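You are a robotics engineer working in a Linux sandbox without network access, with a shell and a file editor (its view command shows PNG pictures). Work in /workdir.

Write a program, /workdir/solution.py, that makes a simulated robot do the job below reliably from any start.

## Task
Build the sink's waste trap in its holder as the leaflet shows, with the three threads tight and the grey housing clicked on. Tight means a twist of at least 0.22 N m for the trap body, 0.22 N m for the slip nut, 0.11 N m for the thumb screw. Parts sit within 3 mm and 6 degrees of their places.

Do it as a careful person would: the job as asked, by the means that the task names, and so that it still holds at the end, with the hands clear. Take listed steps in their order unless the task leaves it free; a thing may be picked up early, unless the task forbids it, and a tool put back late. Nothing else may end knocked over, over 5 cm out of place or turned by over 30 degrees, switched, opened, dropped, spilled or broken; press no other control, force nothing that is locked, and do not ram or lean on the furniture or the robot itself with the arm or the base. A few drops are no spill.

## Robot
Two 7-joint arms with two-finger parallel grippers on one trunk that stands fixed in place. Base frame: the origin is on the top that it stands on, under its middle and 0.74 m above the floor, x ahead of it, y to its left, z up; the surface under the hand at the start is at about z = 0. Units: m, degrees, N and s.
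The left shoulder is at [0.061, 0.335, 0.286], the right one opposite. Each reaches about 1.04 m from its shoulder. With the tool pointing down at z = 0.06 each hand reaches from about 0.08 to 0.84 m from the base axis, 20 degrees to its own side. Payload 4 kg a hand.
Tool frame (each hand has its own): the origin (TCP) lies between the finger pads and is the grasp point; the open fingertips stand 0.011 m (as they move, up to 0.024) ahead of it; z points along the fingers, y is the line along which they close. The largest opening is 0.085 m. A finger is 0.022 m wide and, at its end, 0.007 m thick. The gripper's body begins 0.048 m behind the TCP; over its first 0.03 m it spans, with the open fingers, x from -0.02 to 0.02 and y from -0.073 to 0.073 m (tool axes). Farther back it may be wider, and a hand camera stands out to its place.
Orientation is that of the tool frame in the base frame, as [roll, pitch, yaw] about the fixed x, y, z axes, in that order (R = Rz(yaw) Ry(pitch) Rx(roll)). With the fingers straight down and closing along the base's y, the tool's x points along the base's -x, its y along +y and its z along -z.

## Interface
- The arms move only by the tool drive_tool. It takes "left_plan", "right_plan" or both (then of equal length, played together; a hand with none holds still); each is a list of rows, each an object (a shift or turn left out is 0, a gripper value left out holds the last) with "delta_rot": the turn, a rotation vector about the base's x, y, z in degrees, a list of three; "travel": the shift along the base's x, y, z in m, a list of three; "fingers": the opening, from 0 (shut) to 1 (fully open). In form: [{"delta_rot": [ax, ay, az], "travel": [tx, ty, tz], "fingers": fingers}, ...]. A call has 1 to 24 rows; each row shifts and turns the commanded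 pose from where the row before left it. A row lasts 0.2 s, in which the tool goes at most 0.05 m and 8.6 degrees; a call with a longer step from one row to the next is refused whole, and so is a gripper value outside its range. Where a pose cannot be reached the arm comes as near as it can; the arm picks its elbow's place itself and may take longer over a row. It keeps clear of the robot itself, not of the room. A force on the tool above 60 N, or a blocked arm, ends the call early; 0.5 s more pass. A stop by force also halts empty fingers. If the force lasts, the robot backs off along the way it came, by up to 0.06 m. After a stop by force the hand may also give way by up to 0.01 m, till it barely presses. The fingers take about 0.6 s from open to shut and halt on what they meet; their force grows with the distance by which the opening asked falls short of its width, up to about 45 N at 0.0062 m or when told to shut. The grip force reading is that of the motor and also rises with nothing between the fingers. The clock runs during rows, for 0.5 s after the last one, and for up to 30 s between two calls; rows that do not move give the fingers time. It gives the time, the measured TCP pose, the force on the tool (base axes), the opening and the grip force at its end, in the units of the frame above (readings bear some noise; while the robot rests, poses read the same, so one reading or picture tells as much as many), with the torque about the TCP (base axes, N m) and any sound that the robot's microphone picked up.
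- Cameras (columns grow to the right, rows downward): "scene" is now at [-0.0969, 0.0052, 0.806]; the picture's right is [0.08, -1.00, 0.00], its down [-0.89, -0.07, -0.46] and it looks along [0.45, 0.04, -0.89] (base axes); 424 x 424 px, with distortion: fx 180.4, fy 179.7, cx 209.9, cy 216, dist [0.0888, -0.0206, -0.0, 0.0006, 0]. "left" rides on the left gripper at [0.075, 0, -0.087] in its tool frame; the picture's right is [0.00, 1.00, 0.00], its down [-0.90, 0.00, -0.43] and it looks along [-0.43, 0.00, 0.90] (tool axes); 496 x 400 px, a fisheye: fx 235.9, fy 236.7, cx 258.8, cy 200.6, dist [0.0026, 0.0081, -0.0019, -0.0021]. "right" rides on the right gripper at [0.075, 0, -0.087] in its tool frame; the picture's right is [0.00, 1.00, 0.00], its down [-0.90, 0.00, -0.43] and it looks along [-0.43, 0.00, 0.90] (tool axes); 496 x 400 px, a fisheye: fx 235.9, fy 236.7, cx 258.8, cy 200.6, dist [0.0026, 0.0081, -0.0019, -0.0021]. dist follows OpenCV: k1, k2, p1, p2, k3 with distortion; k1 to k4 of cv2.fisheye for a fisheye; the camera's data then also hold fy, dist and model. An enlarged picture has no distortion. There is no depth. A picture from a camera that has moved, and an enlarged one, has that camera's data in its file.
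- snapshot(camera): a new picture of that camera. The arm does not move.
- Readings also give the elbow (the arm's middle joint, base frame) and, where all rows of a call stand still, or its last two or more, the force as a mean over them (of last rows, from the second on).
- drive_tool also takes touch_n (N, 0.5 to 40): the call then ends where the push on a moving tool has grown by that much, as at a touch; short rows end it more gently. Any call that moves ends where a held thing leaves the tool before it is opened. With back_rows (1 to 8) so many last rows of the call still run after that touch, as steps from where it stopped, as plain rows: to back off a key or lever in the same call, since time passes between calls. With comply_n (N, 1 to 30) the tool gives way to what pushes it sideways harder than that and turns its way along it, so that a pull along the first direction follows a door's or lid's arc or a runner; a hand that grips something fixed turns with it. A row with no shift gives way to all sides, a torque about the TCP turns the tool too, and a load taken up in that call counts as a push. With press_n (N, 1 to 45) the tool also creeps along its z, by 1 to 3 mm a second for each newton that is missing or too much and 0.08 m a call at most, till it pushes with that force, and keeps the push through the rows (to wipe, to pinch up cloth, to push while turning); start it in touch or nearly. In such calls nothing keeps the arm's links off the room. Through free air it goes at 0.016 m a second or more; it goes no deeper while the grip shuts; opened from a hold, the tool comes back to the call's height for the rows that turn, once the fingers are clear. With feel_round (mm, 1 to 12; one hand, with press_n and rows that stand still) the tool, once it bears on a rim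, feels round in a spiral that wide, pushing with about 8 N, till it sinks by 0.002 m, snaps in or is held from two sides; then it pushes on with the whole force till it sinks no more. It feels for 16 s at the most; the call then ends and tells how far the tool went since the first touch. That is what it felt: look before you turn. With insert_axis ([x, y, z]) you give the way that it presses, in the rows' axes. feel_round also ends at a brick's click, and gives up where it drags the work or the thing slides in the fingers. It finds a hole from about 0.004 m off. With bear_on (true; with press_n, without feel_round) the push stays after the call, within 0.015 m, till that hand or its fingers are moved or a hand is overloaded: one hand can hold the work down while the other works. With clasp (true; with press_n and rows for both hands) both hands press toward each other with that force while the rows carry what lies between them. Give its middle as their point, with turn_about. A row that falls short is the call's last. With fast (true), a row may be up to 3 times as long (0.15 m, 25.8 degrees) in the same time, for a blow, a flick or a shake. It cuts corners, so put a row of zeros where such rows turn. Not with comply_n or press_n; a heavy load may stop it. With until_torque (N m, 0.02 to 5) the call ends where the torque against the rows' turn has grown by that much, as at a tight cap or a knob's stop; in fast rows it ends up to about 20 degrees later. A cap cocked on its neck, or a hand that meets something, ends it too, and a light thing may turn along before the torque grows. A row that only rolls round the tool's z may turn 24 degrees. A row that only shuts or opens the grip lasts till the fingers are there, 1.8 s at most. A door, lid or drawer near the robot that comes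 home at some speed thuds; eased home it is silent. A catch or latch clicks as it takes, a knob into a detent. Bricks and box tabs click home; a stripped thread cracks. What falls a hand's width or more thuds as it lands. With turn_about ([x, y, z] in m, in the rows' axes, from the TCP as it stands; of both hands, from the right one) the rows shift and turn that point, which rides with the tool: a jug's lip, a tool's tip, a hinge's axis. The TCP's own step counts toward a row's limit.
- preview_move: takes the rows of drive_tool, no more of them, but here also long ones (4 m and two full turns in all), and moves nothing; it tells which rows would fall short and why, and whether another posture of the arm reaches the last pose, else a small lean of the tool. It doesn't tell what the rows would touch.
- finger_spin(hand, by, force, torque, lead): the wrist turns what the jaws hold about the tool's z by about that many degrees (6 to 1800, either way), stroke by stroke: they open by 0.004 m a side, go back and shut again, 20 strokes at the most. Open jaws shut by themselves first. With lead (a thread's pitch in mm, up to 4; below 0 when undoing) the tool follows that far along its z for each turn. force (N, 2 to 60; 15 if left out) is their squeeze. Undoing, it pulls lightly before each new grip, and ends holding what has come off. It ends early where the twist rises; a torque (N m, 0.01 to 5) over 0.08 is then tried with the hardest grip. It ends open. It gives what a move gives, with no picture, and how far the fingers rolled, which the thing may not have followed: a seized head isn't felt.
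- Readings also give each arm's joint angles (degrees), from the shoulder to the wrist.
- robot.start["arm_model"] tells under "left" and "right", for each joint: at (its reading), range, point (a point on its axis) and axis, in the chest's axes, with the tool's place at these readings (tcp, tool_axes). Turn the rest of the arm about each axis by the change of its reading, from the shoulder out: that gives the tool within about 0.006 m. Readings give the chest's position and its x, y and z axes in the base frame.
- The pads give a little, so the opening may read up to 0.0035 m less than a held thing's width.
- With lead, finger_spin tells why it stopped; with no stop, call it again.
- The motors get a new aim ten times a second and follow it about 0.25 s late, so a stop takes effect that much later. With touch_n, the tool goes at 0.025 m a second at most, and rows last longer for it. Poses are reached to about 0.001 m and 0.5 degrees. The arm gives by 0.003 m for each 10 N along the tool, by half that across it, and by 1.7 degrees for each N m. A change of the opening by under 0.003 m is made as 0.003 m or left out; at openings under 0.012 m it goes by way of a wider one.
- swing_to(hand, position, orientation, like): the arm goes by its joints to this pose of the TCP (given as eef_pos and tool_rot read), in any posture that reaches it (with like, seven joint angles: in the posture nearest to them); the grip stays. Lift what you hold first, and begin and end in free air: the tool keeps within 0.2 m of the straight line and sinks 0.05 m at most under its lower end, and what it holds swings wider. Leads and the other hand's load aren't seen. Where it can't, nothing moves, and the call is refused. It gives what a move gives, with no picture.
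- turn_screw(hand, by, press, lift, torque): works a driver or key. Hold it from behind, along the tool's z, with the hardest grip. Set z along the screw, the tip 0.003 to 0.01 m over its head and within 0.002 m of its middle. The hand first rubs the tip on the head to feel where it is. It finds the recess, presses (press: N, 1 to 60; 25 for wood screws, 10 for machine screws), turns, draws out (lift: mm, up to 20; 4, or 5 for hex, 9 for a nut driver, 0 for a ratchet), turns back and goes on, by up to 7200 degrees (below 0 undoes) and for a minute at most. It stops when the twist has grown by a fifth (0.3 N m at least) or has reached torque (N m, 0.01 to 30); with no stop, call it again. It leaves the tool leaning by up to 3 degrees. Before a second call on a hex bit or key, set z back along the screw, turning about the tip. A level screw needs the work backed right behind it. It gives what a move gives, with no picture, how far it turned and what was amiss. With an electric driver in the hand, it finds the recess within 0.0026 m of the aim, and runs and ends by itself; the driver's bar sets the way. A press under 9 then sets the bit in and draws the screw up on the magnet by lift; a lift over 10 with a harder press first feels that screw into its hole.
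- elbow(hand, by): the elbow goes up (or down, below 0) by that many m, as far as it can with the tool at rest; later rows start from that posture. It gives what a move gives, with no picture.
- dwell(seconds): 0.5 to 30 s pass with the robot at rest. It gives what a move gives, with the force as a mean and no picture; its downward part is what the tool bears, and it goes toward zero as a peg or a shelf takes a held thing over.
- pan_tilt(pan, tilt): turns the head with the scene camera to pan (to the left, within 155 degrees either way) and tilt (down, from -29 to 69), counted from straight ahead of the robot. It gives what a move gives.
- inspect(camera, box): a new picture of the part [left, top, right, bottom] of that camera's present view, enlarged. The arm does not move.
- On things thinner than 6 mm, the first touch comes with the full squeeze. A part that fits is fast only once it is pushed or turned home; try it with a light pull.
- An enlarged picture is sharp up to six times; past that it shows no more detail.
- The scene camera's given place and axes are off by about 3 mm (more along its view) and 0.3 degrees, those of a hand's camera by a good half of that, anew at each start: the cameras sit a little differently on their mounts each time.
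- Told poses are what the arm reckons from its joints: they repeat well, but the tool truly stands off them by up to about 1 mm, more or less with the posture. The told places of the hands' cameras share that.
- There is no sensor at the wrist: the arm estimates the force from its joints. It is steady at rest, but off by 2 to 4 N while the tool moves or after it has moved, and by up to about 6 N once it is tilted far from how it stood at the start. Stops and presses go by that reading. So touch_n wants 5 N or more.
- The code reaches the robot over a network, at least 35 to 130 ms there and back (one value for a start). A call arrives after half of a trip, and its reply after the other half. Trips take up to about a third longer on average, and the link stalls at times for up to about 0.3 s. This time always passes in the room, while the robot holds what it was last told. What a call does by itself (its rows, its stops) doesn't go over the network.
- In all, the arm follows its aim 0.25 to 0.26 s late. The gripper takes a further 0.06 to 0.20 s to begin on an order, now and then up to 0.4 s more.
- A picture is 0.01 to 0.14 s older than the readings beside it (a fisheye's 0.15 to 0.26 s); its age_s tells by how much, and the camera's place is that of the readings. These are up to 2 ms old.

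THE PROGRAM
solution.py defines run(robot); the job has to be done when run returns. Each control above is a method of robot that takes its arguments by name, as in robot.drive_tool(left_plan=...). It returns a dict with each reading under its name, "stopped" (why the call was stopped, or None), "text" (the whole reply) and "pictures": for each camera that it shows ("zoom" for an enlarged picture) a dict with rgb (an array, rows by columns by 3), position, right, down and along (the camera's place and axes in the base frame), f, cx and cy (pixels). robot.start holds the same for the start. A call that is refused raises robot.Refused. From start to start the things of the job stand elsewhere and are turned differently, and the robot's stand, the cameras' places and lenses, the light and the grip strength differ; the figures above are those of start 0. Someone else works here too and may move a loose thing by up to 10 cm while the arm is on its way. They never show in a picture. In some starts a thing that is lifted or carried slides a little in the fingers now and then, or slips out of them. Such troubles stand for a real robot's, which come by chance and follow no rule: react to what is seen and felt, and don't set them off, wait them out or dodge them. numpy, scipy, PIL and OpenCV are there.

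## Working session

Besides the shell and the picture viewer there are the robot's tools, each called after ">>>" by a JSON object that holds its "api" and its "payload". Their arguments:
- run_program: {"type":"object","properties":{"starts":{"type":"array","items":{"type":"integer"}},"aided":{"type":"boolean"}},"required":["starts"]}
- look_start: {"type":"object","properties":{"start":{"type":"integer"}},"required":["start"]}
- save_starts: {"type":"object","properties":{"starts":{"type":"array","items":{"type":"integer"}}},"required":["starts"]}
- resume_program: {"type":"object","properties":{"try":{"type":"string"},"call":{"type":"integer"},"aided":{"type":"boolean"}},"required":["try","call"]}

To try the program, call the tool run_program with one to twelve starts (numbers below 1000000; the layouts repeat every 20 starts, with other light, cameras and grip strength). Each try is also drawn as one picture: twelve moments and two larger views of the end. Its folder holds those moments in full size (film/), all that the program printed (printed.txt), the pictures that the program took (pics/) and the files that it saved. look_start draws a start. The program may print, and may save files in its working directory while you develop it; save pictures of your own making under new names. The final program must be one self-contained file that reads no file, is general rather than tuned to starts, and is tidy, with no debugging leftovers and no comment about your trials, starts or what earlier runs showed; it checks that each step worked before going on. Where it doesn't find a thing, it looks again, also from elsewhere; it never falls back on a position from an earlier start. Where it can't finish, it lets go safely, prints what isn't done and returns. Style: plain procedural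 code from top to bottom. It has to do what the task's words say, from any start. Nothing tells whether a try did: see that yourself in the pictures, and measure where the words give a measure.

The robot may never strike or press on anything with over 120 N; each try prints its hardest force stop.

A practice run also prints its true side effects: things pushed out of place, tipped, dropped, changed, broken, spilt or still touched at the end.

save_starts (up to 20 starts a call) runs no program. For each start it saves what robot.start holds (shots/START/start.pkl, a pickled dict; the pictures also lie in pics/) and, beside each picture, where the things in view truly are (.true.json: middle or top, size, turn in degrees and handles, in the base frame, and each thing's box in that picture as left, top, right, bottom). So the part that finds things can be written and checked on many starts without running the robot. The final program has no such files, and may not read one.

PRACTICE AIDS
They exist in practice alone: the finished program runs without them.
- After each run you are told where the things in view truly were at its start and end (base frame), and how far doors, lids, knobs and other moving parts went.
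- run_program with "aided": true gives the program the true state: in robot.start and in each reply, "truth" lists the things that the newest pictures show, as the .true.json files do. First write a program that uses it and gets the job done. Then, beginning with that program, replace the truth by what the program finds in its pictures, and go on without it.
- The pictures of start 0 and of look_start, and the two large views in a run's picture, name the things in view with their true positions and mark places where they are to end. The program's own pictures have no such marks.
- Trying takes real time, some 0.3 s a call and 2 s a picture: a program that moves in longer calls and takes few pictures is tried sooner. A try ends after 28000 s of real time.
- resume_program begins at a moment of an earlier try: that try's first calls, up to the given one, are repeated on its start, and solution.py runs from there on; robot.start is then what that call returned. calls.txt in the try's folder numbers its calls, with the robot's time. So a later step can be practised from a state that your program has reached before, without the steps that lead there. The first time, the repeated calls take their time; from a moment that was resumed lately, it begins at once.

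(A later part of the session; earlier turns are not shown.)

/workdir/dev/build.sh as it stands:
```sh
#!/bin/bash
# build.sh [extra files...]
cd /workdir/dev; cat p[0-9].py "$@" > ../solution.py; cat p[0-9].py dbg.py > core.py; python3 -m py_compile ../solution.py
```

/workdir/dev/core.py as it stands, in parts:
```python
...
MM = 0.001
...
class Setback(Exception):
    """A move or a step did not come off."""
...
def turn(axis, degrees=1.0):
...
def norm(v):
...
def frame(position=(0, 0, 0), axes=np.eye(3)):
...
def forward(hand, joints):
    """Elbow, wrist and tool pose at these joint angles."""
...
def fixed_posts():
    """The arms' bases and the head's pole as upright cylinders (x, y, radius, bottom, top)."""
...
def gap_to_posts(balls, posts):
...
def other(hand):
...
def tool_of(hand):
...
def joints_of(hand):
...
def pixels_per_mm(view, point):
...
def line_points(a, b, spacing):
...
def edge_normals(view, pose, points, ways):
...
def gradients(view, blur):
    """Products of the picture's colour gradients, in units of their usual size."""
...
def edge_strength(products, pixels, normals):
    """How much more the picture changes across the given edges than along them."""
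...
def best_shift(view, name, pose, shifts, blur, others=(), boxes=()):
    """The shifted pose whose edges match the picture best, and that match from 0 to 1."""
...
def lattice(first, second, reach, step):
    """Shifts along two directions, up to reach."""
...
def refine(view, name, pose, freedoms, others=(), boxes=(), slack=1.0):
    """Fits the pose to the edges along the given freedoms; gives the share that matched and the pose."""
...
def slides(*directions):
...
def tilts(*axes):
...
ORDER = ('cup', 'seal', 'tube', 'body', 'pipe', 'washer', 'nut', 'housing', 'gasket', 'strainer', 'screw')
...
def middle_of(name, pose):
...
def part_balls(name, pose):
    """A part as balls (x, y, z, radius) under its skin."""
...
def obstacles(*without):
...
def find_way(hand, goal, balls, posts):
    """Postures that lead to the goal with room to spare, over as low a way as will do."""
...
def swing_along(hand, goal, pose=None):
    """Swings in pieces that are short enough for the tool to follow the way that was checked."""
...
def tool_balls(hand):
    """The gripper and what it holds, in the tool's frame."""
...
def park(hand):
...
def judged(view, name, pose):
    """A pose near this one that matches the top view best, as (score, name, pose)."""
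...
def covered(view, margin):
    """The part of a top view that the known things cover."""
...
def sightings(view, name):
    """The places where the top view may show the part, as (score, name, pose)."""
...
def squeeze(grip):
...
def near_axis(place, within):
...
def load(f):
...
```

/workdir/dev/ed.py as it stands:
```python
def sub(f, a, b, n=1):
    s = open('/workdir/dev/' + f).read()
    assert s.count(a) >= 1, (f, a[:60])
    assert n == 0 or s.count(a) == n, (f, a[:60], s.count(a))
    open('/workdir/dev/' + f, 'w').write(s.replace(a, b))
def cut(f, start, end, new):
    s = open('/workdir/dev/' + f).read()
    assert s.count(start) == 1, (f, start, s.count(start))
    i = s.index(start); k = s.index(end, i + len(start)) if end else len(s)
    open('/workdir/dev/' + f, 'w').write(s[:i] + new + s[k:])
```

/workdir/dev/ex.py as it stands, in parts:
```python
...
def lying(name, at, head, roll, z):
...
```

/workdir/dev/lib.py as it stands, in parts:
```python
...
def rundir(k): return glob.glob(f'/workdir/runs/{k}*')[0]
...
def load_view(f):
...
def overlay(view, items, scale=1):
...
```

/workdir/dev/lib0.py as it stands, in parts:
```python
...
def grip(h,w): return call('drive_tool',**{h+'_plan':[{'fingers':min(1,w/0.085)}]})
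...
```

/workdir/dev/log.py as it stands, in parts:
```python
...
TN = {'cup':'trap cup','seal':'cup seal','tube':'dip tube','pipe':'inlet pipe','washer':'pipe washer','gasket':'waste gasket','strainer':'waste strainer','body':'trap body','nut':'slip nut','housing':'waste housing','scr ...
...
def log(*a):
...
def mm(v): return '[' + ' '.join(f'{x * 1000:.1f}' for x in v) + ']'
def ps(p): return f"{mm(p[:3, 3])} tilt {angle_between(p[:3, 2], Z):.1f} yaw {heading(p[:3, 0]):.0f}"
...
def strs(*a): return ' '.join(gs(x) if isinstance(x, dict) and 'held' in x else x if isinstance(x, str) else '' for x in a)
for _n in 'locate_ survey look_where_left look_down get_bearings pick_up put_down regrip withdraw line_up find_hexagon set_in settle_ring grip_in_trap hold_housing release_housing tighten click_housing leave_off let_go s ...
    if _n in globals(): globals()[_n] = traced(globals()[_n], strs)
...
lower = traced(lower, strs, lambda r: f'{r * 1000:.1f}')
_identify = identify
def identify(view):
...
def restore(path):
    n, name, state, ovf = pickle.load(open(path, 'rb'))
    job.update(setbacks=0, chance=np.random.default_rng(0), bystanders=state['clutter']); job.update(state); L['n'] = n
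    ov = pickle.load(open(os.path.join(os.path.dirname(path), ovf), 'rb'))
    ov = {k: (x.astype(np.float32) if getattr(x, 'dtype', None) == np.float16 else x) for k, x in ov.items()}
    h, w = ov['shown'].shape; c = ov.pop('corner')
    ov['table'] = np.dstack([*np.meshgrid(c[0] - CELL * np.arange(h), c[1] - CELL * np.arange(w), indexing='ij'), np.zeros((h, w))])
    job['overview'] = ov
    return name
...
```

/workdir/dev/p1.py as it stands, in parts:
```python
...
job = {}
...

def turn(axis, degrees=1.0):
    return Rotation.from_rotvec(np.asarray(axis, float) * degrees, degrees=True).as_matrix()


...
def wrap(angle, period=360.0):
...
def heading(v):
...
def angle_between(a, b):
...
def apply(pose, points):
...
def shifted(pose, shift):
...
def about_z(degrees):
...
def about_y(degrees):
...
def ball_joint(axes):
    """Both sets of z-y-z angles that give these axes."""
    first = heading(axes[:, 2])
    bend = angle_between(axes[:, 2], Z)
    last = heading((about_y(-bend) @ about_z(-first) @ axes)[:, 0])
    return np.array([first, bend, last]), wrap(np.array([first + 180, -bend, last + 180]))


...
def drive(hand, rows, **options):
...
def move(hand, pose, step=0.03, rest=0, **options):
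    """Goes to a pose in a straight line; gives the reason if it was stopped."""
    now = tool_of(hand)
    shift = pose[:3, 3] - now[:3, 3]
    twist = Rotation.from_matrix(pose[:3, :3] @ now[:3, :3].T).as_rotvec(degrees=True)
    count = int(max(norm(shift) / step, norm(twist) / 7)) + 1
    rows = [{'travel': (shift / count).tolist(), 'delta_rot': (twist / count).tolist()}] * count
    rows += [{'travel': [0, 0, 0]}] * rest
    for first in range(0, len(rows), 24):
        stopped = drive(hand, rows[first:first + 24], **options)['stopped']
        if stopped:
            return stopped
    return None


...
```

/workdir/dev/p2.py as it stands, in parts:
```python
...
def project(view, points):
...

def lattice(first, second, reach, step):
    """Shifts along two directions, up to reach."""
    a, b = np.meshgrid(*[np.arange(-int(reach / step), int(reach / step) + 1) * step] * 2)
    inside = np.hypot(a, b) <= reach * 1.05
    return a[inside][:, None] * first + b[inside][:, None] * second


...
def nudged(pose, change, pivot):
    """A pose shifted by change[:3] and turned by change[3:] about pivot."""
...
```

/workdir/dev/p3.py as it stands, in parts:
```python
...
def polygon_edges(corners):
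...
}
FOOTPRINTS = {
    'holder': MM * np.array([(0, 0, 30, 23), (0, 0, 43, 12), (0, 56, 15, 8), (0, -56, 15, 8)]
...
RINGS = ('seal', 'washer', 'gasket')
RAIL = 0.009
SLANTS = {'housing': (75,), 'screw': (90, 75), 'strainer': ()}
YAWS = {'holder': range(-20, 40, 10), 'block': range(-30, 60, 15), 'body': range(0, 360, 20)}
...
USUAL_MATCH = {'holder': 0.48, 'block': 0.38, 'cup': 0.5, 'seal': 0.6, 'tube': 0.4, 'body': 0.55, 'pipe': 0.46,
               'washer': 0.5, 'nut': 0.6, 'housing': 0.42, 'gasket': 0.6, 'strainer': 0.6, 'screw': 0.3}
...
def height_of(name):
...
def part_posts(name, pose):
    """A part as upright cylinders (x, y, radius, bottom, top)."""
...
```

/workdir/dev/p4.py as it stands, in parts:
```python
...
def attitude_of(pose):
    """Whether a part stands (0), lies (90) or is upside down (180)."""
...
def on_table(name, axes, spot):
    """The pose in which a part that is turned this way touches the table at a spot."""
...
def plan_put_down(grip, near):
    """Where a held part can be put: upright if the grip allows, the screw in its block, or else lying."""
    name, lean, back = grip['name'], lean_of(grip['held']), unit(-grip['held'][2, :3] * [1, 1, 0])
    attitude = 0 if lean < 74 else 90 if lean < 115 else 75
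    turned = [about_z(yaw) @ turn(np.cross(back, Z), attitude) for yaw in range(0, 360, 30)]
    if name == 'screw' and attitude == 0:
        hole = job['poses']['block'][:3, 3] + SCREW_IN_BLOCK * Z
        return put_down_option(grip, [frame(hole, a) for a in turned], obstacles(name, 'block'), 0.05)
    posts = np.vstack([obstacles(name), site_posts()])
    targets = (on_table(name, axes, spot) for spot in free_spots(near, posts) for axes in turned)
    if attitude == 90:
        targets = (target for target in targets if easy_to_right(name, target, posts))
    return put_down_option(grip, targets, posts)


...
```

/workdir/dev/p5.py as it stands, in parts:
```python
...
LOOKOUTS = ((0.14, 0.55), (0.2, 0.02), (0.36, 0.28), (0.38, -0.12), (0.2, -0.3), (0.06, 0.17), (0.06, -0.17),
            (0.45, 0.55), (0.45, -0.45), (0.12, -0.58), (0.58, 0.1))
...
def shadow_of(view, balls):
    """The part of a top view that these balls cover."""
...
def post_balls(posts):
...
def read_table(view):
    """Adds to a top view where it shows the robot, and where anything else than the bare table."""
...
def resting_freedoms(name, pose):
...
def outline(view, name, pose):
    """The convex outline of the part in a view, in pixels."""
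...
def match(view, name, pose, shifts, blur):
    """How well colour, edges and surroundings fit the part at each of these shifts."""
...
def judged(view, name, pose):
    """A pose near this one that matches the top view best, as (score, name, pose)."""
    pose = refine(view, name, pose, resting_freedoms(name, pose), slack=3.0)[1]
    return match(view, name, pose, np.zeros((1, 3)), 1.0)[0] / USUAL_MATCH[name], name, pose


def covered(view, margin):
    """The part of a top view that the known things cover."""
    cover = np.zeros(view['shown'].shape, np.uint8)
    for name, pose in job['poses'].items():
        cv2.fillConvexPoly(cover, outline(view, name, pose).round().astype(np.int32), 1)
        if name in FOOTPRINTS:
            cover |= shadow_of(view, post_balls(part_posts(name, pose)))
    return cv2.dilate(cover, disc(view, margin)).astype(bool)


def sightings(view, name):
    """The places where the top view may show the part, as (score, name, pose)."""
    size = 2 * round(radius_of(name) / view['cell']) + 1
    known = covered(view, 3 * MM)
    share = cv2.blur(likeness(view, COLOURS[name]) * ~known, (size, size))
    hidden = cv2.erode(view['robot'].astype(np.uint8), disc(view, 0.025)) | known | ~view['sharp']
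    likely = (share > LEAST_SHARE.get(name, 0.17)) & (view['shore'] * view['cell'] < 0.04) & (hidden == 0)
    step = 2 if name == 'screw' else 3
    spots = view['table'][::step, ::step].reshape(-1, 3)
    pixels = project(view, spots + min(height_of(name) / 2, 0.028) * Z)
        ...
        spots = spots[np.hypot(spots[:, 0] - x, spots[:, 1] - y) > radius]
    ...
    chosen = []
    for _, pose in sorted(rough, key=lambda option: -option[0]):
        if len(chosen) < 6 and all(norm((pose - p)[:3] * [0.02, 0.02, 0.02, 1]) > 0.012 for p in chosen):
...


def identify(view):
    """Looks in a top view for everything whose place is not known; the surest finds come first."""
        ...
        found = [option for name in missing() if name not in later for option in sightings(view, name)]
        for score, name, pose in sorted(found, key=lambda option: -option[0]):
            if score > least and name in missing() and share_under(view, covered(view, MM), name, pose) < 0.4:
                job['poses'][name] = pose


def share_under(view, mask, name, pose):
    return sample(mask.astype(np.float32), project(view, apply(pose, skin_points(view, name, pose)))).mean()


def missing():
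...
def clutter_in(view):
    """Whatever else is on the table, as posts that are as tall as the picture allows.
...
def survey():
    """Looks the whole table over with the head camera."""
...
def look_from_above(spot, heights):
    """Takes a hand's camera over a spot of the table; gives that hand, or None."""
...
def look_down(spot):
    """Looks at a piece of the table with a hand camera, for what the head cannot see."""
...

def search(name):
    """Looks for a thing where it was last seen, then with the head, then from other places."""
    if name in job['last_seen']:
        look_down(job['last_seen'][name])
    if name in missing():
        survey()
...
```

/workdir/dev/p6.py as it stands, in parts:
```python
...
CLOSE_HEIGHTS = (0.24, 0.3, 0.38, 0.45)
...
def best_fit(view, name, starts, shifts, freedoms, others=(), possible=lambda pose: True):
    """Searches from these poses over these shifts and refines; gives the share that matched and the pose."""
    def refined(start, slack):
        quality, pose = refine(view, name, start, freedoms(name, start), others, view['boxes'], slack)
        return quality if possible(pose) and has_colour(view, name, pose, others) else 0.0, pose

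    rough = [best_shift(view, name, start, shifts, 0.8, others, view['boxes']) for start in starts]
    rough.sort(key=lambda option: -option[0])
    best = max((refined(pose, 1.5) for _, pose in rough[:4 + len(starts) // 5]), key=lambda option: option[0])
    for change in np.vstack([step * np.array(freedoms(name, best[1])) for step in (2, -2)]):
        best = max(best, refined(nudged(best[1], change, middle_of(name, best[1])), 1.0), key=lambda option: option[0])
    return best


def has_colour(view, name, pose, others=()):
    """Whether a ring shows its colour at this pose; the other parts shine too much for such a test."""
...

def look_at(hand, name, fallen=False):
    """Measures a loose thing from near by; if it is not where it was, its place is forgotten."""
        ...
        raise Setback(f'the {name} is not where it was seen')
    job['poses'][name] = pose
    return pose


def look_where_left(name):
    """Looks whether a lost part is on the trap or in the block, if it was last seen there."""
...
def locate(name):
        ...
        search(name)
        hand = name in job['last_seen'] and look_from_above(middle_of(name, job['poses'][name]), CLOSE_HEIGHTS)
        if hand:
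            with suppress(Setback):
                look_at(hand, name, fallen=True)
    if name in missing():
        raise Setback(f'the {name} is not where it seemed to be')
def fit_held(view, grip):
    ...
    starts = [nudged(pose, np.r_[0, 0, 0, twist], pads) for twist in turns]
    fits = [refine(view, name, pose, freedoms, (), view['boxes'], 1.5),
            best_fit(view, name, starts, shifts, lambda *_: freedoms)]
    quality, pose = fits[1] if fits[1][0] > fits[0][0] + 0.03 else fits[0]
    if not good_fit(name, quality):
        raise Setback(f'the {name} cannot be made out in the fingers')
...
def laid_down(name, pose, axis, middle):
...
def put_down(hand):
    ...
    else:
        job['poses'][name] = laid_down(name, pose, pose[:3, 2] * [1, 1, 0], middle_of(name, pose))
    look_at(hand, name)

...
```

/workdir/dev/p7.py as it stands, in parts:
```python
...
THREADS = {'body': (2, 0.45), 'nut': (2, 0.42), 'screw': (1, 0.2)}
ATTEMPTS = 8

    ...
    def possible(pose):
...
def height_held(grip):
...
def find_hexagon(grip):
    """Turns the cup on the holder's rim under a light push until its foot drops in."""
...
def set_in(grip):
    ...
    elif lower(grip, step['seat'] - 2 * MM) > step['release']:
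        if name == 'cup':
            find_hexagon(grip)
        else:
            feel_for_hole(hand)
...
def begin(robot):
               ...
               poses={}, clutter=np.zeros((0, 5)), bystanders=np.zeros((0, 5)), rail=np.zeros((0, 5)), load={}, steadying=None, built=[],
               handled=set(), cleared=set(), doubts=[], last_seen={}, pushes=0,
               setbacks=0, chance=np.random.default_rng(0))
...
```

```bash
cd /workdir/dev; cat /tmp/a.py | head -40; cat > /tmp/c.py <<'E'
exec(open('/workdir/dev/lib.py').read())
for k in (305, 309, 313, 318, 324, 328):
    v = load_view(glob.glob(rundir('046_start16') + f'/v{k:04d}_held*.pkl')[0])
    name, pose, _ = v['items'][0]; t = v['truth'][TN[name]]; tool = v['tool']; x, y, z = tool[:3, :3].T
    out = []
    for droop in (-10, 0, 10):
      for tip in (-10, -5, 0, 5, 10):
        axes = turn(droop * x + tip * y)
        p0 = frame(np.array(t['centre']) - axes[:, 2] * 0.003, axes)
        s, p0 = best_shift(v, name, p0, lattice(x, y, 3 * MM, 0.75 * MM), 0.8, (), v['boxes'])
        q, p = refine(v, name, p0, slides(X, Y, Z) + tilts(X, Y), (), v['boxes'], 1.5)
        a = p[:3, 2] @ tool[:3, :3]
        out.append((round(q, 2), round(s, 2), droop, tip, np.degrees(a[:2]).round(1), mm(middle_of(name, p) - t['centre'])))
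    out.sort(key=lambda o: -o[0])
    print(k, t['tilt'], 'used', np.degrees((pose[:3, 2] @ tool[:3, :3])[:2]).round(1), 'tool', np.degrees((Z @ tool[:3, :3])[:2]).round(1)); [print('    ', o) for o in out[:3] + out[-1:]]
E
OMP_NUM_THREADS=1 python3 /tmp/c.py
```

```text
import sys; sys.path.insert(0,'/workdir/dev')
from lib import *
import lib
fs=[f for n in RINGS for f in sorted(glob.glob('/workdir/runs/04[01]*/v*_held_%s.pkl'%n))]
job['setbacks']=0; out=[]
for f in fs:
    v=load_view(f); name,pose,_=v['items'][0]
    t=v['truth'].get(TN[name])
    if not t or v['width']<.003: continue
    tool=v['tool']; x,y,z=tool[:3,:3].T; c=np.array(t['centre'])
    lib.tool_of=lambda h:tool
    w=np.ptp(SOLIDS[name][0]['corners'][:,0])
    held=frame([0,v['width']/2-radius_of(name)-.0003,tip_reach(w)-.0007],np.diag([1,-1,-1.]))
    t0=time.process_time()
    try: p=fit_held(v,dict(name=name,hand='left',held=held,width=w))
    except Setback as e: print(f[-27:],e); continue
    e=norm(middle_of(name,p)-c); dt=angle_between(p[:3,2],Z)-t['tilt']; out.append((e*1e3,abs(dt),time.process_time()-t0))
    if e>.0018 or abs(dt)>1.5: print(f[-27:],mm(middle_of(name,p)-c),dt)
print(len(out),np.mean(out,0),np.max(out,0))
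305 2 used [1.8 1.9] tool [ 0.  -0.2]
     (0.76, 0.5, -10, -5, array([1.8, 2. ]), '[0.3 -0.2 0.5]')
     (0.76, 0.51, -10, 0, array([1.8, 1.9]), '[0.3 -0.2 0.4]')
     (0.76, 0.51, -10, 5, array([1.9, 2. ]), '[0.3 -0.2 0.4]')
     (0.53, 0.5, -10, 10, array([-5. , -5.3]), '[0.4 0.1 -0.6]')
309 1 used [10.   2.8] tool [2.2 1.8]
     (0.66, 0.49, -10, 5, array([10. ,  2.8]), '[0.7 -0.4 -0.7]')
     (0.66, 0.47, -10, 10, array([9.8, 2.7]), '[0.7 -0.3 -0.7]')
     (0.66, 0.56, 0, -10, array([10.3,  2.8]), '[0.7 -0.4 -0.8]')
     (0.65, 0.58, 0, -5, array([10.2,  2.9]), '[0.7 -0.4 -0.8]')
313 9 used [10.   2.8] tool [10.1  3. ]
     (0.65, 0.39, -10, 10, array([9.6, 2.8]), '[0.3 0.1 -0.4]')
     (0.65, 0.46, 0, 0, array([9.9, 2.8]), '[0.3 0.1 -0.6]')
     (0.65, 0.47, 0, 5, array([9.9, 2.8]), '[0.3 0.1 -0.5]')
     (0.6, 0.42, 10, -10, array([14.7,  4.2]), '[0.4 -0.4 -0.7]')
318 9 used [10.   2.8] tool [10.1  3. ]
     (0.62, 0.5, 10, 5, array([10.9,  3. ]), '[0.5 0.2 -0.9]')
     (0.61, 0.5, -10, 10, array([11.1,  3. ]), '[0.5 0.2 -0.9]')
     (0.61, 0.54, 10, -5, array([11.1,  2.9]), '[0.5 0.2 -1.0]')
     (0.57, 0.54, 10, -10, array([18.1,  5.8]), '[0.6 -0.4 -0.6]')
324 9 used [10.6  2.9] tool [10.1  3. ]
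     (0.61, 0.48, -10, -10, array([11.8,  3. ]), '[0.5 -0.0 -1.2]')
     (0.61, 0.5, -10, 10, array([10.8,  2.8]), '[0.4 0.2 -0.8]')
     (0.61, 0.53, 0, -10, array([11. ,  2.8]), '[0.4 0.1 -0.9]')
     (0.57, 0.54, 10, -5, array([17.8,  5.9]), '[0.6 -0.4 -0.6]')
328 10 used [9.9 2.7] tool [10.5  3.1]
     (0.66, 0.41, 10, 0, array([10.2,  2.8]), '[1.2 -0.5 -0.9]')
     (0.65, 0.39, -10, 10, array([9.7, 2.6]), '[1.1 -0.4 -0.8]')
     (0.65, 0.43, 0, -10, array([9.7, 2.7]), '[1.1 -0.4 -0.8]')
     (0.58, 0.37, -10, -10, array([17.7,  4.9]), '[1.3 -1.0 -1.0]')
```

```bash
cd /workdir/dev; sed -i 's/v\[.boxes.\], 1.5)/v["boxes"], 0.6)/; s/out\[:3\] + out\[-1:\]/out[:2]/' /tmp/c.py; OMP_NUM_THREADS=1 python3 /tmp/c.py
```

```text
305 2 used [1.8 1.9] tool [ 0.  -0.2]
     (0.76, 0.52, -10, -10, array([1.8, 1.9]), '[0.3 -0.2 0.5]')
     (0.76, 0.5, -10, -5, array([1.8, 2. ]), '[0.3 -0.2 0.5]')
309 1 used [10.   2.8] tool [2.2 1.8]
     (0.76, 0.5, -10, -5, array([1.9, 1.8]), '[0.7 -0.5 0.3]')
     (0.76, 0.48, -10, 0, array([1.9, 1.9]), '[0.7 -0.5 0.3]')
313 9 used [10.   2.8] tool [10.1  3. ]
     (0.74, 0.41, -10, 5, array([1.9, 1.8]), '[0.4 -0.2 0.4]')
     (0.74, 0.39, -10, 10, array([1.9, 1.8]), '[0.4 -0.2 0.4]')
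318 9 used [10.   2.8] tool [10.1  3. ]
     (0.72, 0.5, -10, 5, array([2. , 1.8]), '[0.6 -0.0 0.2]')
     (0.61, 0.5, 10, 5, array([11.1,  3. ]), '[0.5 0.2 -0.9]')
324 9 used [10.6  2.9] tool [10.1  3. ]
     (0.74, 0.5, -10, 5, array([2. , 1.8]), '[0.5 -0.0 0.2]')
     (0.73, 0.51, -10, 0, array([2. , 1.8]), '[0.6 -0.0 0.2]')
328 10 used [9.9 2.7] tool [10.5  3.1]
     (0.74, 0.39, -10, 10, array([1.9, 1.7]), '[1.3 -0.8 0.0]')
     (0.73, 0.41, -10, 5, array([1.9, 1.6]), '[1.3 -0.8 0.1]')
```

```bash
cd /workdir/dev; cat > /tmp/e.py <<'E'
import sys; sys.path.insert(0, '/workdir/dev')
from ed import *
# both slacks
cut('p6.py', "    def refined(start, slack):", "def has_colour", '''    def refined(start, slack):
        quality, pose = refine(view, name, start, freedoms(name, start), others, view['boxes'], slack)
        return quality if possible(pose) and has_colour(view, name, pose, others) else 0.0, pose

    rough = sorted((best_shift(view, name, start, shifts, 0.8, others, view['boxes']) for start in starts), key=first)
    best = max((refined(pose, slack) for _, pose in rough[-4 - len(starts) // 5:] for slack in (1.5, 0.6)), key=first)
    for change in np.vstack([step * np.array(freedoms(name, best[1])) for step in (2, -2)]):
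        best = max(best, refined(nudged(best[1], change, middle_of(name, best[1])), 0.8), key=first)
    return best


''')
sub('p6.py', """    fits = [refine(view, name, pose, freedoms, (), view['boxes'], 1.5),
            best_fit(view, name, starts, shifts, lambda *_: freedoms)]
    quality, pose = fits[1] if fits[1][0] > fits[0][0] + 0.03 else fits[0]
""", """    near = max((refine(view, name, pose, freedoms, (), view['boxes'], slack) for slack in (1.5, 0.6)), key=first)
    far = best_fit(view, name, starts, shifts, lambda *_: freedoms)
    quality, pose = far if far[0] > near[0] + 0.03 else near
""")
sub('p1.py', "def turn(axis, degrees=1.0):", "def first(option):\n    return option[0]\n\n\ndef turn(axis, degrees=1.0):")
sub('p1.py', """    first = heading(axes[:, 2])
    bend = angle_between(axes[:, 2], Z)
    last = heading((about_y(-bend) @ about_z(-first) @ axes)[:, 0])
    return np.array([first, bend, last]), wrap(np.array([first + 180, -bend, last + 180]))""",
"""    sweep = heading(axes[:, 2])
    bend = angle_between(axes[:, 2], Z)
    roll = heading((about_y(-bend) @ about_z(-sweep) @ axes)[:, 0])
    return np.array([sweep, bend, roll]), wrap(np.array([sweep + 180, -bend, roll + 180]))""")
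sub('p1.py', """    for first in range(0, len(rows), 24):
        stopped = drive(hand, rows[first:first + 24], **options)['stopped']""", """    for k in range(0, len(rows), 24):
        stopped = drive(hand, rows[k:k + 24], **options)['stopped']""")
sub('p2.py', """def lattice(first, second, reach, step):""", """def lattice(across, along, reach, step):""")
sub('p2.py', """a[inside][:, None] * first + b[inside][:, None] * second""", """a[inside][:, None] * across + b[inside][:, None] * along""")
for f in ('p4.py', 'p7.py'):
    sub(f, "key=lambda option: option[0]", "key=first", 0)
sub('p5.py', "sorted(rough, key=lambda option: -option[0])", "sorted(rough, key=first, reverse=True)")
sub('p5.py', "sorted(found, key=lambda option: -option[0])", "sorted(found, key=first, reverse=True)")
sub('p3.py', "SLANTS = {'housing': (75,),", "SLANTS = {'tube': (87,), 'housing': (75,),")
E
python3 /tmp/e.py; grep -n "first" p*.py | grep -v "key=first" | cut -c1-160
cat > /tmp/c.py <<'E'
exec(open('/workdir/dev/lib.py').read())
job.update(handled={'tube'}, setbacks=0)
ims = []
LUG = np.array([(16, 22), (20.7, 37), (24, 37), (24, 40.3), (16, 40.3)])
edges = [e for yaw in (135, -135) for side in (-1.5, 1.5) for e in polygon_edges([about_z(yaw) @ [r, side, z] for r, z in LUG])]
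for k in (135, 139, 159, 163):
    v = load_view(glob.glob(rundir('046_start14') + f'/v{k:04d}_tube.pkl')[0])
    name, pose, others = v['items'][0]; t = v['truth'][TN[name]]
    res = []
    for yaw in (-65, 115):
        start = frame(axes=about_z(yaw)) @ on_table('tube', about_y(87), 0); start = shifted(start, np.array(t['centre']) * [1, 1, 0])
        q, p = best_fit(v, name, [start], lattice(X, Y, 0.006, 1.4 * MM), resting_freedoms, ())
        res.append((q, p)); print(k, yaw, round(q, 2), ps(p), mm(middle_of(name, p) - t['centre']))
    p = res[0][1]
    im = overlay(v, [(name, p, (), v['boxes'])], 1)
    for a, b in edges:
        cv2.line(im, *[tuple(int(x * 8) for x in project(v, apply(p, c))) for c in (a, b)], (0, 0, 255), 1, cv2.LINE_AA, 3)
    ims.append(cv2.resize(im, (600, 600)))
cv2.imwrite('/tmp/m.png', np.vstack([np.hstack(ims[:2]), np.hstack(ims[2:])]))
E
OMP_NUM_THREADS=1 python3 /tmp/c.py
```

```text
p1.py:3:Every part is a solid of revolution whose edges are fitted to the pictures: first in the
p1.py:30:def first(option):
p4.py:21:    """The room along these neighbouring tool poses and the joints at the first, in the best posture."""
p4.py:69:    """No posture on the way at first, then one with the hand held high, then others like it."""
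p4.py:86:    firsts, lasts = [start, *raised(hand, start, heights)], [goal, *raised(hand, goal, heights)]
p4.py:91:        for i, k in sorted(np.ndindex(len(firsts), len(lasts)), key=lambda pair: (max(pair), sum(pair))):
p4.py:92:            way = [start, *[firsts[i]] * (i > 0), *middle, *[lasts[k]] * (k > 0), goal]
p4.py:210:    """The grips that can be reached, the best first; pitches are listed from the most welcome on."""
p4.py:263:    """Places in front of the robot where a part could be put down, the best first."""
p5.py:225:    """Looks in a top view for everything whose place is not known; the surest finds come first."""
p5.py:319:    """Takes an empty hand to the first of these tool poses that has room; gives that hand, or None."""
p7.py:5:# Heights of each part's lower end above the table, in mm: where it first meets the trap, where it
135 -65 0.65 [248.5 -228.3 15.9] tilt 87.0 yaw -65 [1.0 -0.5 -0.6]
135 115 0.51 [273.4 -281.5 15.9] tilt 87.0 yaw 115 [0.6 0.6 -0.6]
139 -65 0.74 [248.2 -228.1 15.9] tilt 87.0 yaw -65 [0.8 -0.2 -0.6]
139 115 0.41 [270.6 -275.7 15.9] tilt 87.0 yaw 115 [-2.2 6.4 -0.6]
159 -65 0.64 [248.6 -228.4 15.9] tilt 87.0 yaw -65 [1.2 -0.6 -0.6]
159 115 0.51 [273.6 -281.4 15.9] tilt 87.0 yaw 116 [0.7 0.6 -0.6]
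163 -65 0.71 [249.0 -230.1 15.9] tilt 87.0 yaw -65 [1.6 -2.3 -0.6]
163 115 0.52 [272.6 -280.5 15.9] tilt 87.0 yaw 115 [-0.1 1.6 -0.6]
```

View /tmp/m.png

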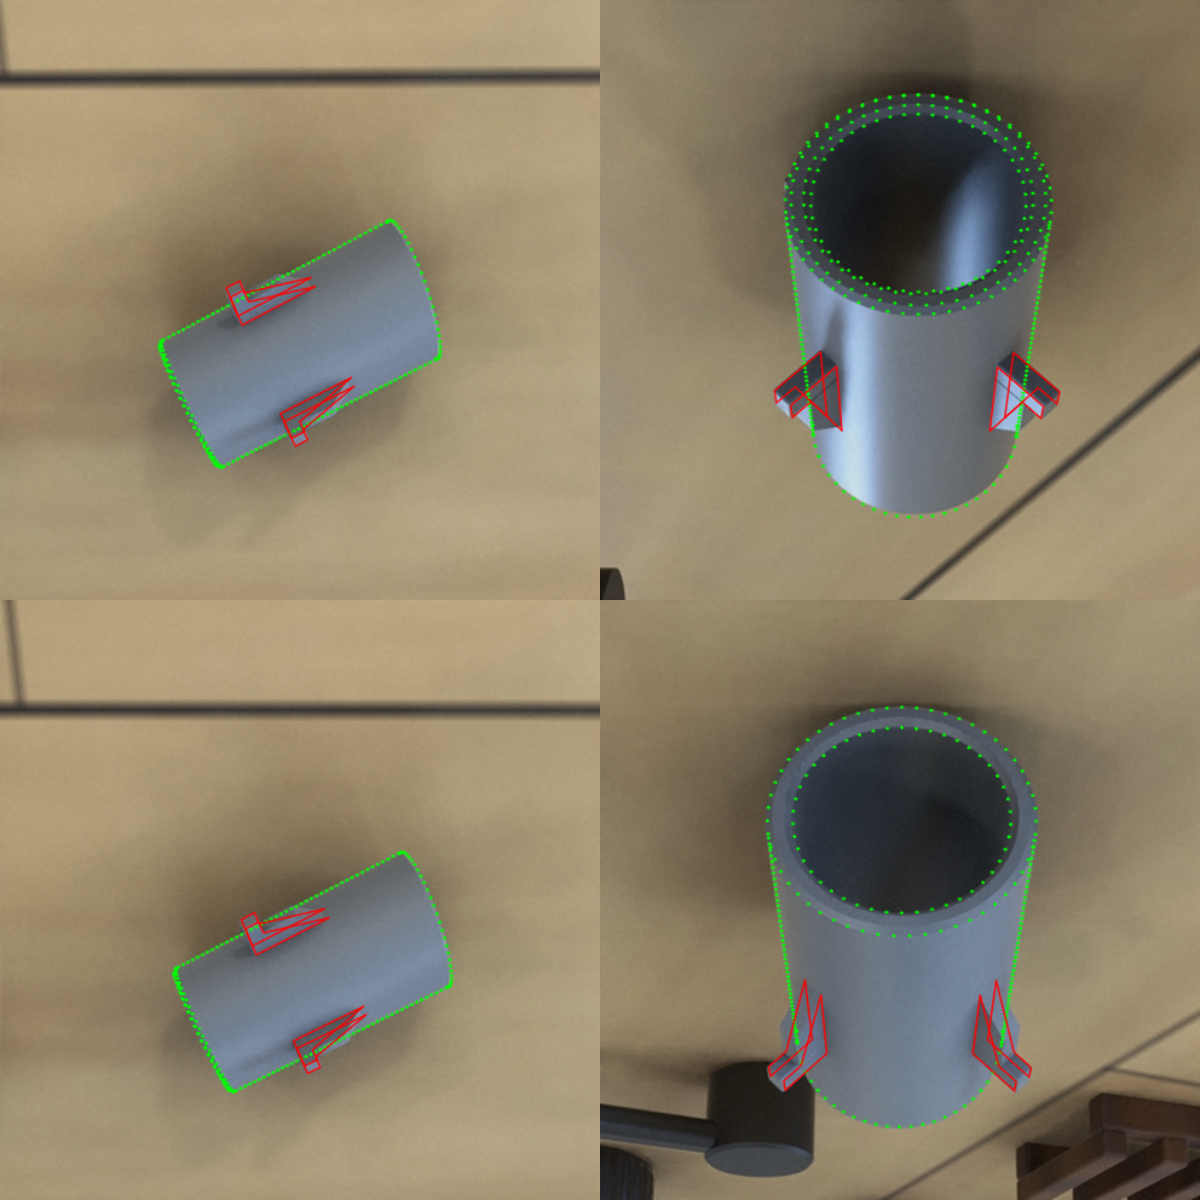

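```bash
cd /workdir/dev; cat > /tmp/e.py <<'E'
import sys; sys.path.insert(0, '/workdir/dev')
from ed import *
sub('p3.py', "FOOTPRINTS = {", """# Edges that tell the ends of a lying tube apart: its two upper lugs, or the rim of the pipe's grey band.
LUG = ((16, 22), (20.7, 37), (24, 37), (24, 40.3), (16, 40.3))
END_MARKS = {
    'tube': [edge for yaw in (135, -135) for side in (-1.5, 1.5)
             for edge in polygon_edges([about_z(yaw) @ [r, side, z] for r, z in LUG])],
    'pipe': polygon_edges([about_z(yaw) @ [16.05, 0, 78] for yaw in range(130, 231, 10)])[:-1],
}
FOOTPRINTS = {""")
sub('p6.py', "def look_at(hand, name, fallen=False):", '''def marks_match(view, name, pose):
    """How plainly the view shows the marks of a lying tube's upper end."""
    points, ways = map(np.vstack, zip(*[line_points(a, b, MM) for a, b in END_MARKS[name]]))
    products = gradients(view, 0.3 * pixels_per_mm(view, pose[:3, 3]))
    strength = np.array([edge_strength(products, *edge_normals(view, pose, points + slip * MM * Z, ways))
                         for slip in np.arange(-2, 2.1, 0.5)])
    return (strength / (strength + 5)).mean(1).max()


def right_way_round(view, name, pose):
    if name not in END_MARKS or attitude_of(pose) != 90:
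        return pose
    twin = nudged(pose, np.r_[0, 0, 0, 180 * Z], middle_of(name, pose))
    return max(pose, twin, key=lambda option: marks_match(view, name, option))


def look_at(hand, name, fallen=False):''')
sub('p6.py', """    job['poses'][name] = pose
    return pose


def look_where_left""", """    job['poses'][name] = right_way_round(view, name, pose) if fallen else pose
    job['unproven'].discard(name)
    return job['poses'][name]


def prove(name):
    \"\"\"Looks from near by at a thing that was only seen from afar, to tell whether it is that and how it lies.\"\"\"
    hand = look_from_above(middle_of(name, job['poses'][name]), CLOSE_HEIGHTS)
    if hand:
        with suppress(Setback):
            look_at(hand, name, fallen=True)


def search(name):
    \"\"\"Looks for a thing where it was last seen, with the head, among what was taken for others, then elsewhere.\"\"\"
    if name in job['last_seen']:
        look_down(job['last_seen'][name])
    if name in missing():
        survey()
    for spot in LOOKOUTS[:2]:
        if name in missing():
            look_down(spot)
    for suspect in sorted(job['unproven'] - {'holder', *RINGS}):
        if name in missing() and name not in RINGS and suspect in job['poses']:
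            place = middle_of(suspect, job['poses'][suspect])
            prove(suspect)
            if suspect in missing():
                look_down(place)
    for spot in LOOKOUTS[2:]:
        if name in missing():
            look_down(spot)
    if name in missing():
        job['doubts'].clear()
        job['handled'].add(name)
        raise Setback(f'the {name} is nowhere to be seen')


def look_where_left""")
cut('p5.py', "\n\ndef search(name):", None, "")
sub('p6.py', """        hand = name in job['last_seen'] and look_from_above(middle_of(name, job['poses'][name]), CLOSE_HEIGHTS)
        if hand:
            with suppress(Setback):
                look_at(hand, name, fallen=True)
""", """        if name in job['last_seen']:
            prove(name)
""")
sub('p5.py', """                job['poses'][name] = pose


def share_under""", """                job['poses'][name] = pose
                job['unproven'].add(name)


def share_under""")
sub('p5.py', """        cv2.fillConvexPoly(cover, outline(view, name, pose).round().astype(np.int32), 1)
        if name in FOOTPRINTS:
            cover |= shadow_of(view, post_balls(part_posts(name, pose)))
""", """        if name in FOOTPRINTS:
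            cover |= shadow_of(view, post_balls(part_posts(name, pose)))
        else:
            cv2.fillConvexPoly(cover, outline(view, name, pose).round().astype(np.int32), 1)
""")
sub('p5.py', """    pose = refine(view, name, pose, resting_freedoms(name, pose), slack=3.0)[1]
""", """    pose = refine(view, name, pose, resting_freedoms(name, pose), slack=3.0)[1]
    if name == 'holder':
        pose = frame(pose[:3, 3], about_z(wrap(heading(pose[:3, 0]), 60)))
""")
sub('p7.py', "handled=set(), cleared=set(),", "handled=set(), unproven=set(), cleared=set(),")
# upside down
sub('p4.py', """    attitude = 0 if lean < 74 else 90 if lean < 115 else 75
""", """    attitude = 0 if lean < 74 else 90 if lean < 115 else 75 if lean < 155 else 180
""")
sub('p4.py', """upright if the grip allows, the screw in its block, or else lying.""", """upright if the grip allows, the screw in its block, or else as it goes.""")
sub('p6.py', """        job['poses'][name] = laid_down(name, pose, pose[:3, 2] * [1, 1, 0], middle_of(name, pose))
""", """        axis = -Z if attitude_of(target) == 180 else pose[:3, 2] * [1, 1, 0]
        job['poses'][name] = laid_down(name, pose, axis, middle_of(name, pose))
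""")
sub('p7.py', """        if name == 'cup':
            find_hexagon(grip)
""", """        if name == 'tube' and abs(height_held(grip) - LUGS_UPSIDE_DOWN) < 3 * MM:
            grip['held'] = grip['held'] @ frame(height_of(name) * Z, about_y(180))
            raise Setback('the tube is upside down')
        if name == 'cup':
            find_hexagon(grip)
""")
sub('p7.py', "ATTEMPTS = 8", "# The height of the dip tube's lower end when it hangs in the cup the wrong way up.\nLUGS_UPSIDE_DOWN = 0.055\nATTEMPTS = 8")
E
python3 /tmp/e.py; ./build.sh log.py; cat > f1.py <<'E'
exec(open('/workdir/dev/lib.py').read())
INV = {v: k for k, v in TN.items()}
def cached(s):
    rgb, shown, pose, T, now = pickle.load(open(f'/tmp/top{s}.pkl', 'rb')); cell = 1.25 * MM; low, high = np.array([-0.15, -0.85]), np.array([0.85, 0.9]); eye = pose[:3, 3]
    xs, ys = np.arange(high[0], low[0], -cell), np.arange(high[1], low[1], -cell)
    v = {'pose': pose, 'f': np.full(2, eye[2] / cell), 'model': None, 'dist': None, 'middle': (high - eye[:2])[::-1] / cell, 'rgb': rgb.astype(np.float32), 'shown': shown, 'sharp': shown, 'cell': cell, 'table': np.dstack([*np.meshgrid(xs, ys, indexing='ij'), np.zeros((len(xs), len(ys)))])}
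    job['now'] = now; return read_table(v), T
if __name__ == '__main__':
  for s in map(int, sys.argv[1:]):
    t0 = time.time(); v, T = cached(s)
    job.update(poses={}, load={}, doubts=[], handled=set(), unproven=set(), rail=np.zeros((0,5)), last_seen={}, bystanders=np.zeros((0,5)))
    identify(v); out = []
    T = T if isinstance(T, dict) else {t['name']: t for t in T}
    for n in USUAL_MATCH:
        if n not in job['poses']: out.append(n + ' MISSING'); continue
        p = job['poses'][n]; sc = match(v, n, p, np.zeros((1, 3)), 1.0)[0] / USUAL_MATCH[n]
        t = T.get(TN.get(n))
        if n != 'holder' and (not t or norm((middle_of(n, p) - t['centre'])[:2]) > .015): out.append(f'{n} WRONG {sc:.2f} {middle_of(n,p).round(2)}')
        elif sc < .7: out.append(f'{n} {sc:.2f}')
    C = clutter_in(v); h = job['poses']['holder'][:3, 3]
    print(s, f'{time.time()-t0:.0f}s', f"yaw {heading(job['poses']['holder'][:3,0]):.0f}", 'near', (np.hypot(*(C[:, :2] - h[:2]).T) < .09).sum(), '; '.join(out), flush=True)
E
(OMP_NUM_THREADS=1 python3 f1.py $(seq 100 109) > /tmp/o1 2>&1 & OMP_NUM_THREADS=1 python3 f1.py $(seq 110 119) > /tmp/o2 2>&1; wait); cat /tmp/o1 /tmp/o2
```

```text
100 20s yaw 0 near 0 body WRONG 1.07 [ 0.35 -0.24  0.03]
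101 25s yaw 0 near 0 nut MISSING
102 25s yaw -0 near 8 tube 0.67; pipe MISSING; strainer 0.67
103 25s yaw 1 near 0 screw 0.66
104 27s yaw -0 near 0 body WRONG 0.97 [ 0.4  -0.1   0.03]
105 31s yaw -0 near 0 body WRONG 0.93 [ 0.34 -0.04  0.03]; pipe MISSING
106 40s yaw 0 near 0 holder 0.67
107 27s yaw 0 near 0 strainer MISSING
108 22s yaw 0 near 0 body WRONG 0.99 [ 0.43 -0.2   0.03]
109 33s yaw 0 near 0 body WRONG 0.78 [ 0.44 -0.06  0.03]; pipe 0.62; screw 0.66
110 25s yaw 0 near 0 body WRONG 1.10 [ 0.36 -0.22  0.03]
111 25s yaw 0 near 0 body WRONG 0.90 [ 0.46 -0.04  0.03]
112 28s yaw 0 near 22 cup MISSING; housing MISSING
113 25s yaw 0 near 0 
114 22s yaw 0 near 0 cup 0.65; body WRONG 0.90 [ 0.41 -0.19  0.03]
115 23s yaw 0 near 0 body WRONG 1.00 [ 0.25 -0.21  0.03]
116 21s yaw 0 near 0 body WRONG 0.93 [ 0.41 -0.33  0.03]; screw 0.70
117 23s yaw 1 near 0 
118 32s yaw -0 near 0 block 0.63; housing 0.64
119 21s yaw 0 near 0 body WRONG 0.81 [ 0.36 -0.37  0.03]; strainer 0.66
```

```bash
cd /workdir/dev; cat > /tmp/c.py <<'E'
exec(open('/workdir/dev/f1.py').read().split("if __name__")[0])
for s, name in ((112, 'housing'), (102, 'pipe'), (105, 'pipe'), (101, 'nut'), (107, 'strainer')):
    v, T = cached(s)
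    job.update(poses={}, load={}, doubts=[], handled=set(), unproven=set(), rail=np.zeros((0,5)), last_seen={}, bystanders=np.zeros((0,5)))
    identify(v)
    T = T if isinstance(T, dict) else {t['name']: t for t in T}
    if TN[name] not in T: print(s, name, 'not in view'); continue
    c = np.array(T[TN[name]]['centre']); sc, _, p = judged(v, name, frame(c * [1, 1, 0]))
    print(s, name, c, round(sc, 2), share_under(v, covered(v, MM), name, p), share_under(v, v['robot'], name, p), [(round(x[0], 2), mm(x[2][:2, 3])) for x in sightings(v, name)[:2]], gap_to_posts(part_balls(name, p), np.vstack([part_posts(n, q) for n, q in job['poses'].items()])))
E
OMP_NUM_THREADS=1 python3 /tmp/c.py
```

```text
112 housing [0.274 0.111 0.023] 0.94 0.40625 0.0 [(np.float64(0.94), '[282.9 112.2]'), (np.float64(0.46), '[114.6 -16.6]')] 0.010663424461101082
102 pipe [0.294 0.009 0.048] 0.76 0.4338379 0.0 [(np.float64(0.76), '[291.8 8.0]'), (np.float64(0.35), '[416.6 -398.8]')] 0.0050673119987832875
105 pipe [0.051 0.453 0.048] 0.1 0.0 0.9387207 [(np.float64(0.32), '[326.2 -275.7]'), (np.float64(0.31), '[79.8 -299.4]')] 0.04
101 nut [0.248 0.593 0.012] 0.27 0.0 1.0 [(np.float64(0.25), '[475.0 -242.7]'), (np.float64(0.17), '[533.5 -1.0]')] 0.08410246737551394
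107 strainer [0.158 0.426 0.006] 0.14 0.0 1.0 [(np.float64(0.3), '[474.3 -242.6]'), (np.float64(0.21), '[548.0 401.3]')] 0.07596430828854135
```

```bash
cd /workdir/dev; cat > /tmp/e.py <<'E'
import sys; sys.path.insert(0, '/workdir/dev')
from ed import *
sub('p5.py', """            if score > least and name in missing() and share_under(view, covered(view, MM), name, pose) < 0.4:
""", """            if score > least and name in missing() and thing_of_its_own(view, name, pose, score):
""")
sub('p5.py', "def share_under(", '''def thing_of_its_own(view, name, pose, score):
    """Whether a find is more than a known thing seen again; a sure one may stand in front of another."""
    known = np.vstack([fixed_posts(), *[part_posts(*thing) for thing in job['poses'].items()]])
    in_front = score > 0.7 and gap_to_posts(part_balls(name, pose), known) > 0
    return share_under(view, covered(view, MM), name, pose) < (0.65 if in_front else 0.4)


def share_under(''')
sub('f1.py', "> .015)", "> .015 + .01 * (n == 'body'))")
E
python3 /tmp/e.py; (OMP_NUM_THREADS=1 python3 f1.py $(seq 100 109) > /tmp/o1 2>&1 & OMP_NUM_THREADS=1 python3 f1.py $(seq 110 119) > /tmp/o2 2>&1; wait); cat /tmp/o1 /tmp/o2; cat t6.py | head -30
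```

```text
100 21s yaw 0 near 0 
101 27s yaw 0 near 0 nut MISSING
102 25s yaw -0 near 0 tube 0.67; strainer 0.67
103 26s yaw 1 near 0 screw 0.66
104 28s yaw -0 near 0 
105 31s yaw -0 near 0 pipe MISSING
106 38s yaw 0 near 0 holder 0.67
107 26s yaw 0 near 0 strainer MISSING
108 21s yaw 0 near 0 
109 33s yaw 0 near 0 pipe 0.62; screw 0.66
110 26s yaw 0 near 0 
111 26s yaw 0 near 0 
112 26s yaw 0 near 0 cup MISSING
113 26s yaw 0 near 0 
114 23s yaw 0 near 0 cup 0.65
115 24s yaw 0 near 0 
116 21s yaw 0 near 0 screw 0.70
117 23s yaw 1 near 0 
118 31s yaw -0 near 0 block 0.63; housing 0.64
119 21s yaw 0 near 0 strainer 0.66
import sys; sys.path.insert(0,'/workdir/dev')
from lib import *
import lib
job['setbacks']=0; out=[]
names=sys.argv[2:] or RINGS
for f in [f for n in names for f in sorted(glob.glob('/workdir/runs/%s*/v[0-9][0-9][0-9][0-9]_%s.pkl'%(sys.argv[1],n)))]:
    v=load_view(f); name,pose,_=v['items'][0]
    t=v['truth'].get(TN[name]); job['poses']=dict(v['poses']); job['built']=v['built']; job['last_seen']={}
    if not t or not near_axis(pose[:3,3],.02): continue
    lib.close_up=lambda *a,**k:v
    c=np.array(t['centre']); t0=time.process_time(); job['poses'][name]=pose
    try: p=look_in_trap('left',name)
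    except Setback as e: print(f[-27:],e,mm(c)); continue
    e=norm(middle_of(name,p)-c); dt=angle_between(p[:3,2],Z)-t['tilt']; out.append((e*1e3,abs(dt),time.process_time()-t0))
    if e>.002 or abs(dt)>1.5 or (t['tilt'] and put_in(name)): print(f[-27:],mm(middle_of(name,p)-c),'%.1f'%dt,t['tilt'],put_in(name))
print(len(out),np.mean(out,0),np.max(out,0))
```

```bash
cd /workdir/dev; cat > /tmp/e.py <<'E'
import sys; sys.path.insert(0, '/workdir/dev')
from ed import *
sub('log.py', "_identify = identify", '''_travel = travel
def travel(hand, joints, pose=None):
    grip = job['load'].get(hand); salt, *drops = open('/workdir/dev/inject.txt').read().split()
    if grip and grip['name'] in drops and grip['name'] not in job.setdefault('dropped', set()):
        rng = np.random.default_rng([int(salt), ORDER.index(grip['name']), int(1e3 * job['poses']['holder'][0, 3]), int(1e3 * (1 + job['poses']['holder'][1, 3]))])
        share, early = rng.uniform(0.05, 0.95), rng.random() < 0.4
        if early or near_axis(forward(hand, joints)[2][:3, 3], 0.05):
            job['dropped'].add(grip['name']); park(other(hand))
            way = [joints_of(hand), *find_way(hand, joints, tool_balls(hand), obstacles())]
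            ends = np.cumsum([np.abs(b - a).max() + 1 for a, b in zip(way, way[1:])]); k = int(np.searchsorted(ends, share * ends[-1]))
            for stop in way[1:k + 1]: swing_along(hand, stop)
            swing_along(hand, way[k + 1] + (way[k] - way[k + 1]) * (ends[k] - share * ends[-1]) / (ends[k] - (ends[k - 1] if k else 0)))
            log('DROP', grip['name'], ps(tool_of(hand) @ grip['held']))
            v = rng.normal(0, 0.008, 3) * [1, 1, 0]
            drive(hand, [{'fingers': min(1, (grip['width'] + 0.014) / 0.085), 'travel': v.tolist()}] + [{'travel': v.tolist()}] + [{}] * 3); squeeze(grip)
            raise Setback('injected drop')
    return _travel(hand, joints, pose)
_identify = identify''')
sub('log.py', "'locate_ survey", "'prove search survey")
sub('log.py', "bystanders=state['clutter']);", "bystanders=state['clutter'], unproven=set());")
E
python3 /tmp/e.py; echo "1 cup seal tube body pipe washer nut housing gasket strainer screw" > inject.txt; ./build.sh log.py
```

```text
(no output)
```

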